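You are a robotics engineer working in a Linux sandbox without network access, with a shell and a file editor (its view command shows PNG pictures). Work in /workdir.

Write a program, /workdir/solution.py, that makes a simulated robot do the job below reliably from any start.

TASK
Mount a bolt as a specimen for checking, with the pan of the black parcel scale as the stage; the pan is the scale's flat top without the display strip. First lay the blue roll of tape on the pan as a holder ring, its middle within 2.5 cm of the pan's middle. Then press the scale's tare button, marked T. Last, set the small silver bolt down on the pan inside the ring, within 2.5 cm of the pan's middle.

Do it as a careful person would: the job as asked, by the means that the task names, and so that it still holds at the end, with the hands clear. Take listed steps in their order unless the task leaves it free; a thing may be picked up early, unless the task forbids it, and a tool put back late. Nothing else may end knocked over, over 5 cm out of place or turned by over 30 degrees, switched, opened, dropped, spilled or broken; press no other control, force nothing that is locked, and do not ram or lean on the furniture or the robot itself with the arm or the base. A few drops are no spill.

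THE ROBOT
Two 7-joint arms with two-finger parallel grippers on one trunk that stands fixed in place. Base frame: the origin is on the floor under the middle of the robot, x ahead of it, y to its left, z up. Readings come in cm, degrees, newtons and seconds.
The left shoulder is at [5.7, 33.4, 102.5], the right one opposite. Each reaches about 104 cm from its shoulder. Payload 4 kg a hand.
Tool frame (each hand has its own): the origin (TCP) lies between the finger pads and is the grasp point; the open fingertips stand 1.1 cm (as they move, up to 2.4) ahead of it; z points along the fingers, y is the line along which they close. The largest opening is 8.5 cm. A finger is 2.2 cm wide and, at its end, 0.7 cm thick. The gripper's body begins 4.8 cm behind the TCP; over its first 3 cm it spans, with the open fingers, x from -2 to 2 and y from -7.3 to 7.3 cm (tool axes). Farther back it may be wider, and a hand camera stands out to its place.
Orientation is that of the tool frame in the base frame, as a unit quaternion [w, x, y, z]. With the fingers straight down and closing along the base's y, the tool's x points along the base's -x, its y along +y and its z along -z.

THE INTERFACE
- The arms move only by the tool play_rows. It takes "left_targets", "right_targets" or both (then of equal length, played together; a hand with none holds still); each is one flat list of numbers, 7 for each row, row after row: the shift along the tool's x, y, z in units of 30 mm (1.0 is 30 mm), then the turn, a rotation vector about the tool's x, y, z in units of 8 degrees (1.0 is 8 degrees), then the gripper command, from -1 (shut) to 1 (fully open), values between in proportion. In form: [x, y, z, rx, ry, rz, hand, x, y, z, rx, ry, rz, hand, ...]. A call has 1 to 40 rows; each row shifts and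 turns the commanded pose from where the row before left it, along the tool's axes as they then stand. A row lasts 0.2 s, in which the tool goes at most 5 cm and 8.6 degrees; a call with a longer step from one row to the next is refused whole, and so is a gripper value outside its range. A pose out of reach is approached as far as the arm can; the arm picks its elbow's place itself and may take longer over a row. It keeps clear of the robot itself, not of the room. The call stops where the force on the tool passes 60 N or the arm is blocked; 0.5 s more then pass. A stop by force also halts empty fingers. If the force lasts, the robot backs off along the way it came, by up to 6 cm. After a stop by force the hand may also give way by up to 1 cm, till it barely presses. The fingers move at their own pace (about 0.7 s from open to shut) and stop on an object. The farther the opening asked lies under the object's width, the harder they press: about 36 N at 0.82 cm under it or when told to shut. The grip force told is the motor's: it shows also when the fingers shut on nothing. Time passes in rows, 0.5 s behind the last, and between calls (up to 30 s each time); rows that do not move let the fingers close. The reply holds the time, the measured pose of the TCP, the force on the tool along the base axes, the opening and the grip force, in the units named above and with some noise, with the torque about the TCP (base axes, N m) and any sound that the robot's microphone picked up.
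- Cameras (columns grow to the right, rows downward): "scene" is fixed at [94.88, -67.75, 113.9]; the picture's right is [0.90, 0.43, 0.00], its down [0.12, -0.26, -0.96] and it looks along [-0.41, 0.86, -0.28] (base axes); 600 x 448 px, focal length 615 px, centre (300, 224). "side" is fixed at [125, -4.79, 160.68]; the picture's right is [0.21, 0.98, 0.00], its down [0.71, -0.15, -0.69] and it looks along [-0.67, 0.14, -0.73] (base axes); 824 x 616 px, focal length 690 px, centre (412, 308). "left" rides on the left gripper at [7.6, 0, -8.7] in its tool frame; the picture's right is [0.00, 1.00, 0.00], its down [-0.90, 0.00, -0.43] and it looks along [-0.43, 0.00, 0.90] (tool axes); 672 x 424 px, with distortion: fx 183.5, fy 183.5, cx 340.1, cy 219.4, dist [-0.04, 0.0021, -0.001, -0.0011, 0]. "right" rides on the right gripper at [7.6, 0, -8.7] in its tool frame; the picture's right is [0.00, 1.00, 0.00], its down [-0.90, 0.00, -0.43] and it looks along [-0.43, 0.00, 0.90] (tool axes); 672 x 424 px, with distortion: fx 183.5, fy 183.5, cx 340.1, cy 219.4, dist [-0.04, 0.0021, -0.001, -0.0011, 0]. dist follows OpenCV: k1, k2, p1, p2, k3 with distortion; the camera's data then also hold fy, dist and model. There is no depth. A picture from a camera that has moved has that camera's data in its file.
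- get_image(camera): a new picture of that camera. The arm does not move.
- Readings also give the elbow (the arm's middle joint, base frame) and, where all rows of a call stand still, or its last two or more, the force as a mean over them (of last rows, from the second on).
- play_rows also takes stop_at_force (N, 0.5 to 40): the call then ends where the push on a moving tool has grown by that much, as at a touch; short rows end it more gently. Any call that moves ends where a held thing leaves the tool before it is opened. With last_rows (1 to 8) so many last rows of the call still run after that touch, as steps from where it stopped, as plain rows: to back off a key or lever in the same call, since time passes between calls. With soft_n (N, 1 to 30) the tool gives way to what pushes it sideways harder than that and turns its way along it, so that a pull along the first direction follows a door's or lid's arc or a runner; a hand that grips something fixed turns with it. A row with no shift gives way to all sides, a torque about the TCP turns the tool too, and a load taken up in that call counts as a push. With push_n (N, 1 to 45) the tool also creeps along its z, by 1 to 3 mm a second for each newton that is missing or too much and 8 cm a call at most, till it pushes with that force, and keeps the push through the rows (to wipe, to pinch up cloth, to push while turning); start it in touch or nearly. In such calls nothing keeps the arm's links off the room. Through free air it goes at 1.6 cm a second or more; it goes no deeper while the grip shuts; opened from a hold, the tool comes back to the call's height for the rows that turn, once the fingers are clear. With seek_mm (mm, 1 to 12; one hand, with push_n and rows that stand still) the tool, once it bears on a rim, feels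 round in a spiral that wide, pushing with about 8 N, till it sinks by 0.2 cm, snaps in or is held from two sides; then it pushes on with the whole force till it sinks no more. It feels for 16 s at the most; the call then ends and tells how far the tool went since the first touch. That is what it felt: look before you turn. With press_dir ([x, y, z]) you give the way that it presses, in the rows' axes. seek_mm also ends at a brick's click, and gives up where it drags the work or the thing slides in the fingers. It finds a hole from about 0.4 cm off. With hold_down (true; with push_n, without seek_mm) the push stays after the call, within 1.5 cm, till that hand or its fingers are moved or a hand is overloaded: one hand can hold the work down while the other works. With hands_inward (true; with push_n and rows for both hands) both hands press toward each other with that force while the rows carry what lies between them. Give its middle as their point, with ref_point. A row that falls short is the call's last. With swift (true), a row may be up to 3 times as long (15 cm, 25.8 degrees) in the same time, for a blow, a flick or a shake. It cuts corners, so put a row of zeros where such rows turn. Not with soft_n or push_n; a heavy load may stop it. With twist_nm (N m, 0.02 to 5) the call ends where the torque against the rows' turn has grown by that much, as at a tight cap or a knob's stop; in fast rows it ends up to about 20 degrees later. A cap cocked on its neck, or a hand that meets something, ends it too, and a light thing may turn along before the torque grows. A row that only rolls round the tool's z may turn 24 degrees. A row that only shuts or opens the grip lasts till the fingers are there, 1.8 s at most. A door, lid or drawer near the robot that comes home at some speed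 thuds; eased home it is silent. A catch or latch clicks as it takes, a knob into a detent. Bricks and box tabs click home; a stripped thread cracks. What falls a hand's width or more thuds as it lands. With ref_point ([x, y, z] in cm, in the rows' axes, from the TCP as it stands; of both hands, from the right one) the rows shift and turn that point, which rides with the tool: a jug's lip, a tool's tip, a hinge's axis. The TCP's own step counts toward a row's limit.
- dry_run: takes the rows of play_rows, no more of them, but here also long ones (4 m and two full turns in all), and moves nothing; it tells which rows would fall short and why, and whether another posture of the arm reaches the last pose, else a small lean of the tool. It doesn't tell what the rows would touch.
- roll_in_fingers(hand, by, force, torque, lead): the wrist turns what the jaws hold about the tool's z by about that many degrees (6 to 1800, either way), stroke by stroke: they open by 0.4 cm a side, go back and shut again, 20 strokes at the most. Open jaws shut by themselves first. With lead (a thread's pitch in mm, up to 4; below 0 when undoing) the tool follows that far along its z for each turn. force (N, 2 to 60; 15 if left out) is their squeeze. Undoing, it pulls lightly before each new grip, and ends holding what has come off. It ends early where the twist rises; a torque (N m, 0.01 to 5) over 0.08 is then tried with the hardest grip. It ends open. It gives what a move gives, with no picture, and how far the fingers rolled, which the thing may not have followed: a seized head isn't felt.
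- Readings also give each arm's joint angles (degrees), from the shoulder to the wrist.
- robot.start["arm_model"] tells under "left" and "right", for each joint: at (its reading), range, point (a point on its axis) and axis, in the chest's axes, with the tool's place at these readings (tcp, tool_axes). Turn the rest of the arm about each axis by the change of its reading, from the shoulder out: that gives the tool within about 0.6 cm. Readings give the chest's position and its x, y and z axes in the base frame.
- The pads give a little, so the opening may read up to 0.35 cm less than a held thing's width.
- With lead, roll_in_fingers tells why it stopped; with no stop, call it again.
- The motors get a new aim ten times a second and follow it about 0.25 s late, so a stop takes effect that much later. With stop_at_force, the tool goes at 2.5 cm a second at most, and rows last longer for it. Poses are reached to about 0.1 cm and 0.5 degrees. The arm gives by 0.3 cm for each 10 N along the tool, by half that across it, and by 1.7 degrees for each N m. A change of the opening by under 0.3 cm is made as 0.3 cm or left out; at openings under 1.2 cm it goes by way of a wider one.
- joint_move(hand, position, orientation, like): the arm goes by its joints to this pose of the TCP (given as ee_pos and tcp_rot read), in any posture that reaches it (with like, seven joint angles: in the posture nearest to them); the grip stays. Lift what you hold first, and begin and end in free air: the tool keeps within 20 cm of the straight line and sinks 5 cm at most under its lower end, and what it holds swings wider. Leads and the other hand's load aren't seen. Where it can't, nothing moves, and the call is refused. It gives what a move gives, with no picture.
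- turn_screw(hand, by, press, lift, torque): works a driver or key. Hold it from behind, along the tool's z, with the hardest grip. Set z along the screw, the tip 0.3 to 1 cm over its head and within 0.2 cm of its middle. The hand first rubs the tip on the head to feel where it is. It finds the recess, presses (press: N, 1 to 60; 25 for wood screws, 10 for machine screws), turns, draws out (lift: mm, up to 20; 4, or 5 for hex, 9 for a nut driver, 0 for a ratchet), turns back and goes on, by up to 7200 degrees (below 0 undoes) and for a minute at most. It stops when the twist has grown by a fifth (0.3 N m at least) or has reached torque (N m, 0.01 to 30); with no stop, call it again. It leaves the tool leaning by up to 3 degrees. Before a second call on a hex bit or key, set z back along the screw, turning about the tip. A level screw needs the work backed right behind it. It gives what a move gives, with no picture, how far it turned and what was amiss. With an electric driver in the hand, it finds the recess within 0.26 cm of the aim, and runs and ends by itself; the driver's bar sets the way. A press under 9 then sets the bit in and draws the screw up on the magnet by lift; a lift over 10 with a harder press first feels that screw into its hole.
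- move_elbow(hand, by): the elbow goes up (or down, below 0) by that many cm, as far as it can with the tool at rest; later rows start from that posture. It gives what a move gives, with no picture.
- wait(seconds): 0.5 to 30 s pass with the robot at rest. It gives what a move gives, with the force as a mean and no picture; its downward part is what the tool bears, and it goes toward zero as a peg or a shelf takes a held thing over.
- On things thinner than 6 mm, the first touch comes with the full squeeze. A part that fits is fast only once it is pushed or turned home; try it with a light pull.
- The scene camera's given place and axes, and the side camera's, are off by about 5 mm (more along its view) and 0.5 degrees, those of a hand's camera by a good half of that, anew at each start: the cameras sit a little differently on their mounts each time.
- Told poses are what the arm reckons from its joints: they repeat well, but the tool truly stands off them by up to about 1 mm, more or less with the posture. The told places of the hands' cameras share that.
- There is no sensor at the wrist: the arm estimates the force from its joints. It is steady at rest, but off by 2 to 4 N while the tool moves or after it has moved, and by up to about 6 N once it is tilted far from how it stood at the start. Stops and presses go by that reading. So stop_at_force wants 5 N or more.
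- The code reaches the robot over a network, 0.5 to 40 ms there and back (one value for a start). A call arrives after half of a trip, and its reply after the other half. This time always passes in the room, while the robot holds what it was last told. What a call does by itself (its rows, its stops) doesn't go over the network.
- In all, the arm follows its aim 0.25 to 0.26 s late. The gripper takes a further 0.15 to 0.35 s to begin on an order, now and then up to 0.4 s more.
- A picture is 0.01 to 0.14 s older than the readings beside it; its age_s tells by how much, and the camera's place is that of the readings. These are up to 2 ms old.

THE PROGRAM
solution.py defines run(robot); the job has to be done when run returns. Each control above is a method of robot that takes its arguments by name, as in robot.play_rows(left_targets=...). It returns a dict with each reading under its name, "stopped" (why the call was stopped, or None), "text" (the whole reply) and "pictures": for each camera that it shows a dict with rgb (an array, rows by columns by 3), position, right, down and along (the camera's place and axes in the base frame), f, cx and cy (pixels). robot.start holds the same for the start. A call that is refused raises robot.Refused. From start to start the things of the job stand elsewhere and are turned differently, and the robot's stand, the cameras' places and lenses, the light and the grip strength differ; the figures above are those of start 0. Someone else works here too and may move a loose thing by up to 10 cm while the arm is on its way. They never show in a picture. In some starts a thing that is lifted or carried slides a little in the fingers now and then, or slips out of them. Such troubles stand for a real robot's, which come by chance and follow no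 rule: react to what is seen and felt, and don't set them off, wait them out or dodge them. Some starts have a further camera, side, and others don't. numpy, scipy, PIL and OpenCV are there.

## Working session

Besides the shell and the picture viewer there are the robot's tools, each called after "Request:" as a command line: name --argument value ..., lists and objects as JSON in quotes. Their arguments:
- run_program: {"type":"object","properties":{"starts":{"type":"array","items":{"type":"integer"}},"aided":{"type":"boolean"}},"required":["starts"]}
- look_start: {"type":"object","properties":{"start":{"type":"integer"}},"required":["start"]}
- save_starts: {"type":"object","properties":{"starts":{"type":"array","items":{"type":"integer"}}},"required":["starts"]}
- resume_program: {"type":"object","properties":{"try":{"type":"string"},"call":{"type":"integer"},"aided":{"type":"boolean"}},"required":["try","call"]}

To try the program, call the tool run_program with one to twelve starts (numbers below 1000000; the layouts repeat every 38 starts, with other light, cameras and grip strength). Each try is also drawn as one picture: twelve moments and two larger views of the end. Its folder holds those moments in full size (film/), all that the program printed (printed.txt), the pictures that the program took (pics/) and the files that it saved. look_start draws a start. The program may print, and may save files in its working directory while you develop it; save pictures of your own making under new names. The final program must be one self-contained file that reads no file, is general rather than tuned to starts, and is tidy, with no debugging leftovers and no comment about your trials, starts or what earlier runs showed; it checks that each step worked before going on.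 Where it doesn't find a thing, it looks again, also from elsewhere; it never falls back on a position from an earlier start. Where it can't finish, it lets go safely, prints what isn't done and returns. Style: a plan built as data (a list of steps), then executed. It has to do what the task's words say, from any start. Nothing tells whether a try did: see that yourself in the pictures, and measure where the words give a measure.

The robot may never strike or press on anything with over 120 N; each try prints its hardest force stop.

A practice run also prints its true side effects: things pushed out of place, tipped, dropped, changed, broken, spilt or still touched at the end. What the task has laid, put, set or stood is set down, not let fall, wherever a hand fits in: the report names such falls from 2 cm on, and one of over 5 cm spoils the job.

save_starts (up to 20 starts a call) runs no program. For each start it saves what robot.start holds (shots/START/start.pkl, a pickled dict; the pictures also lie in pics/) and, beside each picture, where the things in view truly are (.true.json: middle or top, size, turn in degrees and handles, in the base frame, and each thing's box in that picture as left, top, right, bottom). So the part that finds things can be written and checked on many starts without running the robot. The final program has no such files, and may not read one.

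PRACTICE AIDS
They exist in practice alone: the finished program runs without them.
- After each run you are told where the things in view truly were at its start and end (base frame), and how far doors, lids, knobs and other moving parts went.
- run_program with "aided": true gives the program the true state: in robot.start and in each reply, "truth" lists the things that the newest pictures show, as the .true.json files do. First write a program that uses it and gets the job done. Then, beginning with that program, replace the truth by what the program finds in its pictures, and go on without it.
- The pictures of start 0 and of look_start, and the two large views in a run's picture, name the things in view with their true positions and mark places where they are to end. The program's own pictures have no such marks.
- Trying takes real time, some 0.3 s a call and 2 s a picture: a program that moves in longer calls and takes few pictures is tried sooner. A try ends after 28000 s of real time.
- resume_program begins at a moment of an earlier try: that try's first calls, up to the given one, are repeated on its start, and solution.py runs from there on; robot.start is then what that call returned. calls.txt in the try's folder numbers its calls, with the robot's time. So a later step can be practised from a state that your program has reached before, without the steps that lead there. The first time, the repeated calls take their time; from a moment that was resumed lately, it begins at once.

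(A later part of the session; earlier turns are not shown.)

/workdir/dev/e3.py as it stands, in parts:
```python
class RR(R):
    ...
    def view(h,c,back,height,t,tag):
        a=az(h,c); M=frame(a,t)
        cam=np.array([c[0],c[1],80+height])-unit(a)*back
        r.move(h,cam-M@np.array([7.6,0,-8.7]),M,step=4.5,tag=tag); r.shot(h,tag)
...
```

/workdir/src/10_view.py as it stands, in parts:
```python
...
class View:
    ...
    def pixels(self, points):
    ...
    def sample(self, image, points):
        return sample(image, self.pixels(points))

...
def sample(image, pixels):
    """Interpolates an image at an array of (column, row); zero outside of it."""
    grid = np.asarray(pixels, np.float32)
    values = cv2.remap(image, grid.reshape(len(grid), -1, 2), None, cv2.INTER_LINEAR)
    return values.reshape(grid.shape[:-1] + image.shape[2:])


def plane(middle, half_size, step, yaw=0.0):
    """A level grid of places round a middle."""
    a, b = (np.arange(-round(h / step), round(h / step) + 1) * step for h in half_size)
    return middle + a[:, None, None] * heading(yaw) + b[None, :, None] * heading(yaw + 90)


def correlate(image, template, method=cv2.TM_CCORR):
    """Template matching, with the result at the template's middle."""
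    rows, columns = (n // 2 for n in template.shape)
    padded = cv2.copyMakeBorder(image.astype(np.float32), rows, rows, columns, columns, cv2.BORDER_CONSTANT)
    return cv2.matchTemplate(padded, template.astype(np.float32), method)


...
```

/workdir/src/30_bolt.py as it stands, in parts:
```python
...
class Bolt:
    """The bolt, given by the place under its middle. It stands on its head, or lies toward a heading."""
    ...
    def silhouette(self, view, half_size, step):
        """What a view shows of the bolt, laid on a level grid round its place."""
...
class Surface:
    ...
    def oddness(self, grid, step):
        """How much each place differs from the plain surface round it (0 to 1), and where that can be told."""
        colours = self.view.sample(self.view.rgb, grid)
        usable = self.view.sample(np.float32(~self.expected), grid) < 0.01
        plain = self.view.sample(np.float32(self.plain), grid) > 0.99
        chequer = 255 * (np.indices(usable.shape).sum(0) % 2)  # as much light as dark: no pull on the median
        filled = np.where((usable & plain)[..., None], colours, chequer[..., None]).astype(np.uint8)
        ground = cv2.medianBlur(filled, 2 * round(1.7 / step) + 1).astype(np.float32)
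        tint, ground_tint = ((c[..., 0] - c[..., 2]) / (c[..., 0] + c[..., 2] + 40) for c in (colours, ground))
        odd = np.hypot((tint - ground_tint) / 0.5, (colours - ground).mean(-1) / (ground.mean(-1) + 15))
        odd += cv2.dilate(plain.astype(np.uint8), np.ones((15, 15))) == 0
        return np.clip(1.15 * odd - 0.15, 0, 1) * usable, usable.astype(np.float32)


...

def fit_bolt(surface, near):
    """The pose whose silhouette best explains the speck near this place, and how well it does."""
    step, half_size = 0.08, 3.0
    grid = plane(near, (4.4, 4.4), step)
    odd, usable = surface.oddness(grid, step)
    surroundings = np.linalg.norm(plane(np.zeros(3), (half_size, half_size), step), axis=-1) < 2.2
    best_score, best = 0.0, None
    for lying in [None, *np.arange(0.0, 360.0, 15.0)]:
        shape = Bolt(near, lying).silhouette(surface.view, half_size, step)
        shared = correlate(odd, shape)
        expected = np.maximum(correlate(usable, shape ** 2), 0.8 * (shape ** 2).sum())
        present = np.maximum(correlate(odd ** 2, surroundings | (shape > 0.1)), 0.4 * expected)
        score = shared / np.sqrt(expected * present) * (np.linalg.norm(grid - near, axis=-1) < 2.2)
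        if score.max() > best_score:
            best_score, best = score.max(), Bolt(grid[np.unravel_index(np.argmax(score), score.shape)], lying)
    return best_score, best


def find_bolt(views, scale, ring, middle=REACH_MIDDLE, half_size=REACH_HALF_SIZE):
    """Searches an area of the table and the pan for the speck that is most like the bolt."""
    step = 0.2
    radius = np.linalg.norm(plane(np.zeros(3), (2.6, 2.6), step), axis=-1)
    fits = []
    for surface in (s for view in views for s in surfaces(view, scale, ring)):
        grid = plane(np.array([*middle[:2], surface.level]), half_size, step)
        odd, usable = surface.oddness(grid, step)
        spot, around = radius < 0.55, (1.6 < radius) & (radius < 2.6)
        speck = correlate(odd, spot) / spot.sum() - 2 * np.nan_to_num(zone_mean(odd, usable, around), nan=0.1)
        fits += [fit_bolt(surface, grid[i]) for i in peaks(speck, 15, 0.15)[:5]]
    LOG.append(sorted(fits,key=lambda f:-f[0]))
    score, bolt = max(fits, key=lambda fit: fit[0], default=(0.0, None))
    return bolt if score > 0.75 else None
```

View /workdir/v/o.png

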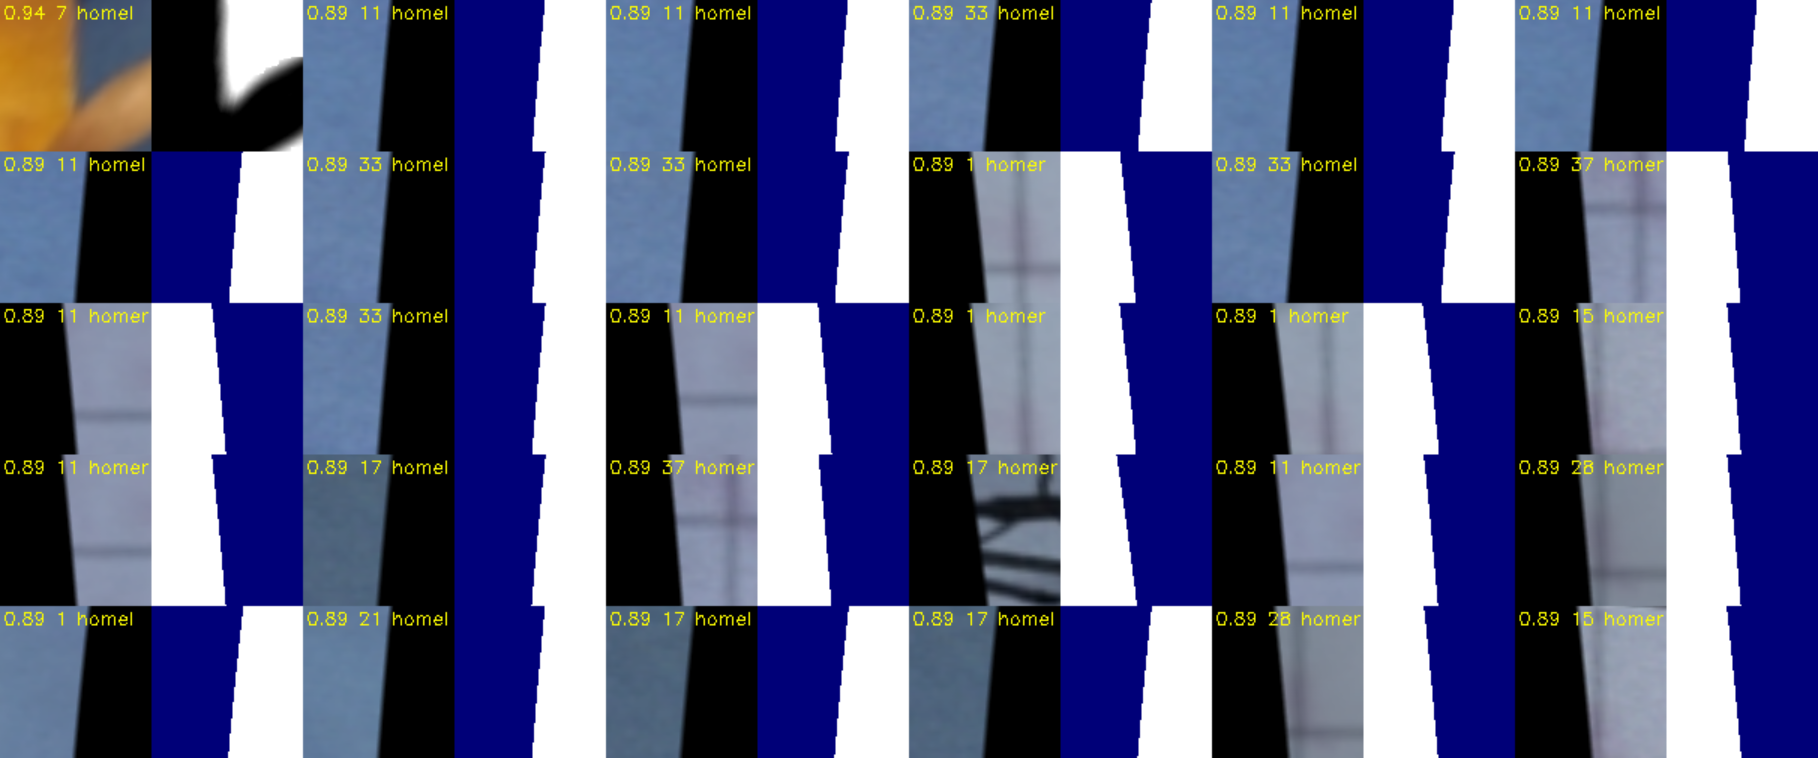

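```bash
cd /workdir && python - <<'EOF'
p='/workdir/src/30_bolt.py'; s=open(p).read()
s=s.replace("        usable = self.view.sample(np.float32(~self.expected), grid) < 0.01\n","        at_edge = np.clip(self.view.pixels(grid), 0, np.subtract(self.expected.shape[::-1], 1))\n        usable = sample(np.float32(self.expected), at_edge) > 0.99\n")
a=s.index("def fit_bolt"); b=s.index("def find_bolt")
s=s[:a]+'''def fit_bolt(surface, near):
    """The pose whose silhouette best explains the speck near this place, and how well it does."""
    step, half_size = 0.08, 3.6
    grid = plane(near, (5.0, 5.0), step)
    odd, usable = surface.oddness(grid, step)
    clutter = odd ** 2 + 0.015 * (1 - usable)
    best_score, best = 0.0, None
    for lying in [None, *np.arange(0.0, 360.0, 15.0)]:
        shape = Bolt(near, lying).silhouette(surface.view, half_size, step)
        surroundings = ndimage.distance_transform_edt(shape < 0.2) < 1.2 / step
        expected = np.maximum(correlate(usable, shape ** 2), 0.8 * (shape ** 2).sum())
        present = np.maximum(correlate(clutter, surroundings), 0.4 * expected)
        score = correlate(odd, shape) / np.sqrt(expected * present) * (np.linalg.norm(grid - near, axis=-1) < 2.2)
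        if score.max() > best_score:
            best_score, best = score.max(), Bolt(grid[np.unravel_index(np.argmax(score), score.shape)], lying)
    return best_score, best


'''+s[b:]
open(p,'w').write(s)
EOF
time python dev/t8.py
```

```text
[(0, 'start17', 'home', 'left'), (0, 'start21', 'home', 'left'), (0, 'start27', 'tapeview', 'left'), (np.float32(0.91), '_start1', 'boltset', 'right'), (np.float32(0.94), '_start7', 'boltset', 'right'), (np.float32(0.94), 'start15', 'boltset', 'right'), (np.float32(0.95), '_start2', 'boltset', 'right'), (np.float32(0.95), 'start11', 'boltset', 'right'), (np.float32(0.95), 'start21', 'boltset', 'right'), (np.float32(0.95), 'start27', 'boltset', 'right')]
real	0m47.558s
user	0m47.828s
sys	0m0.496s
```

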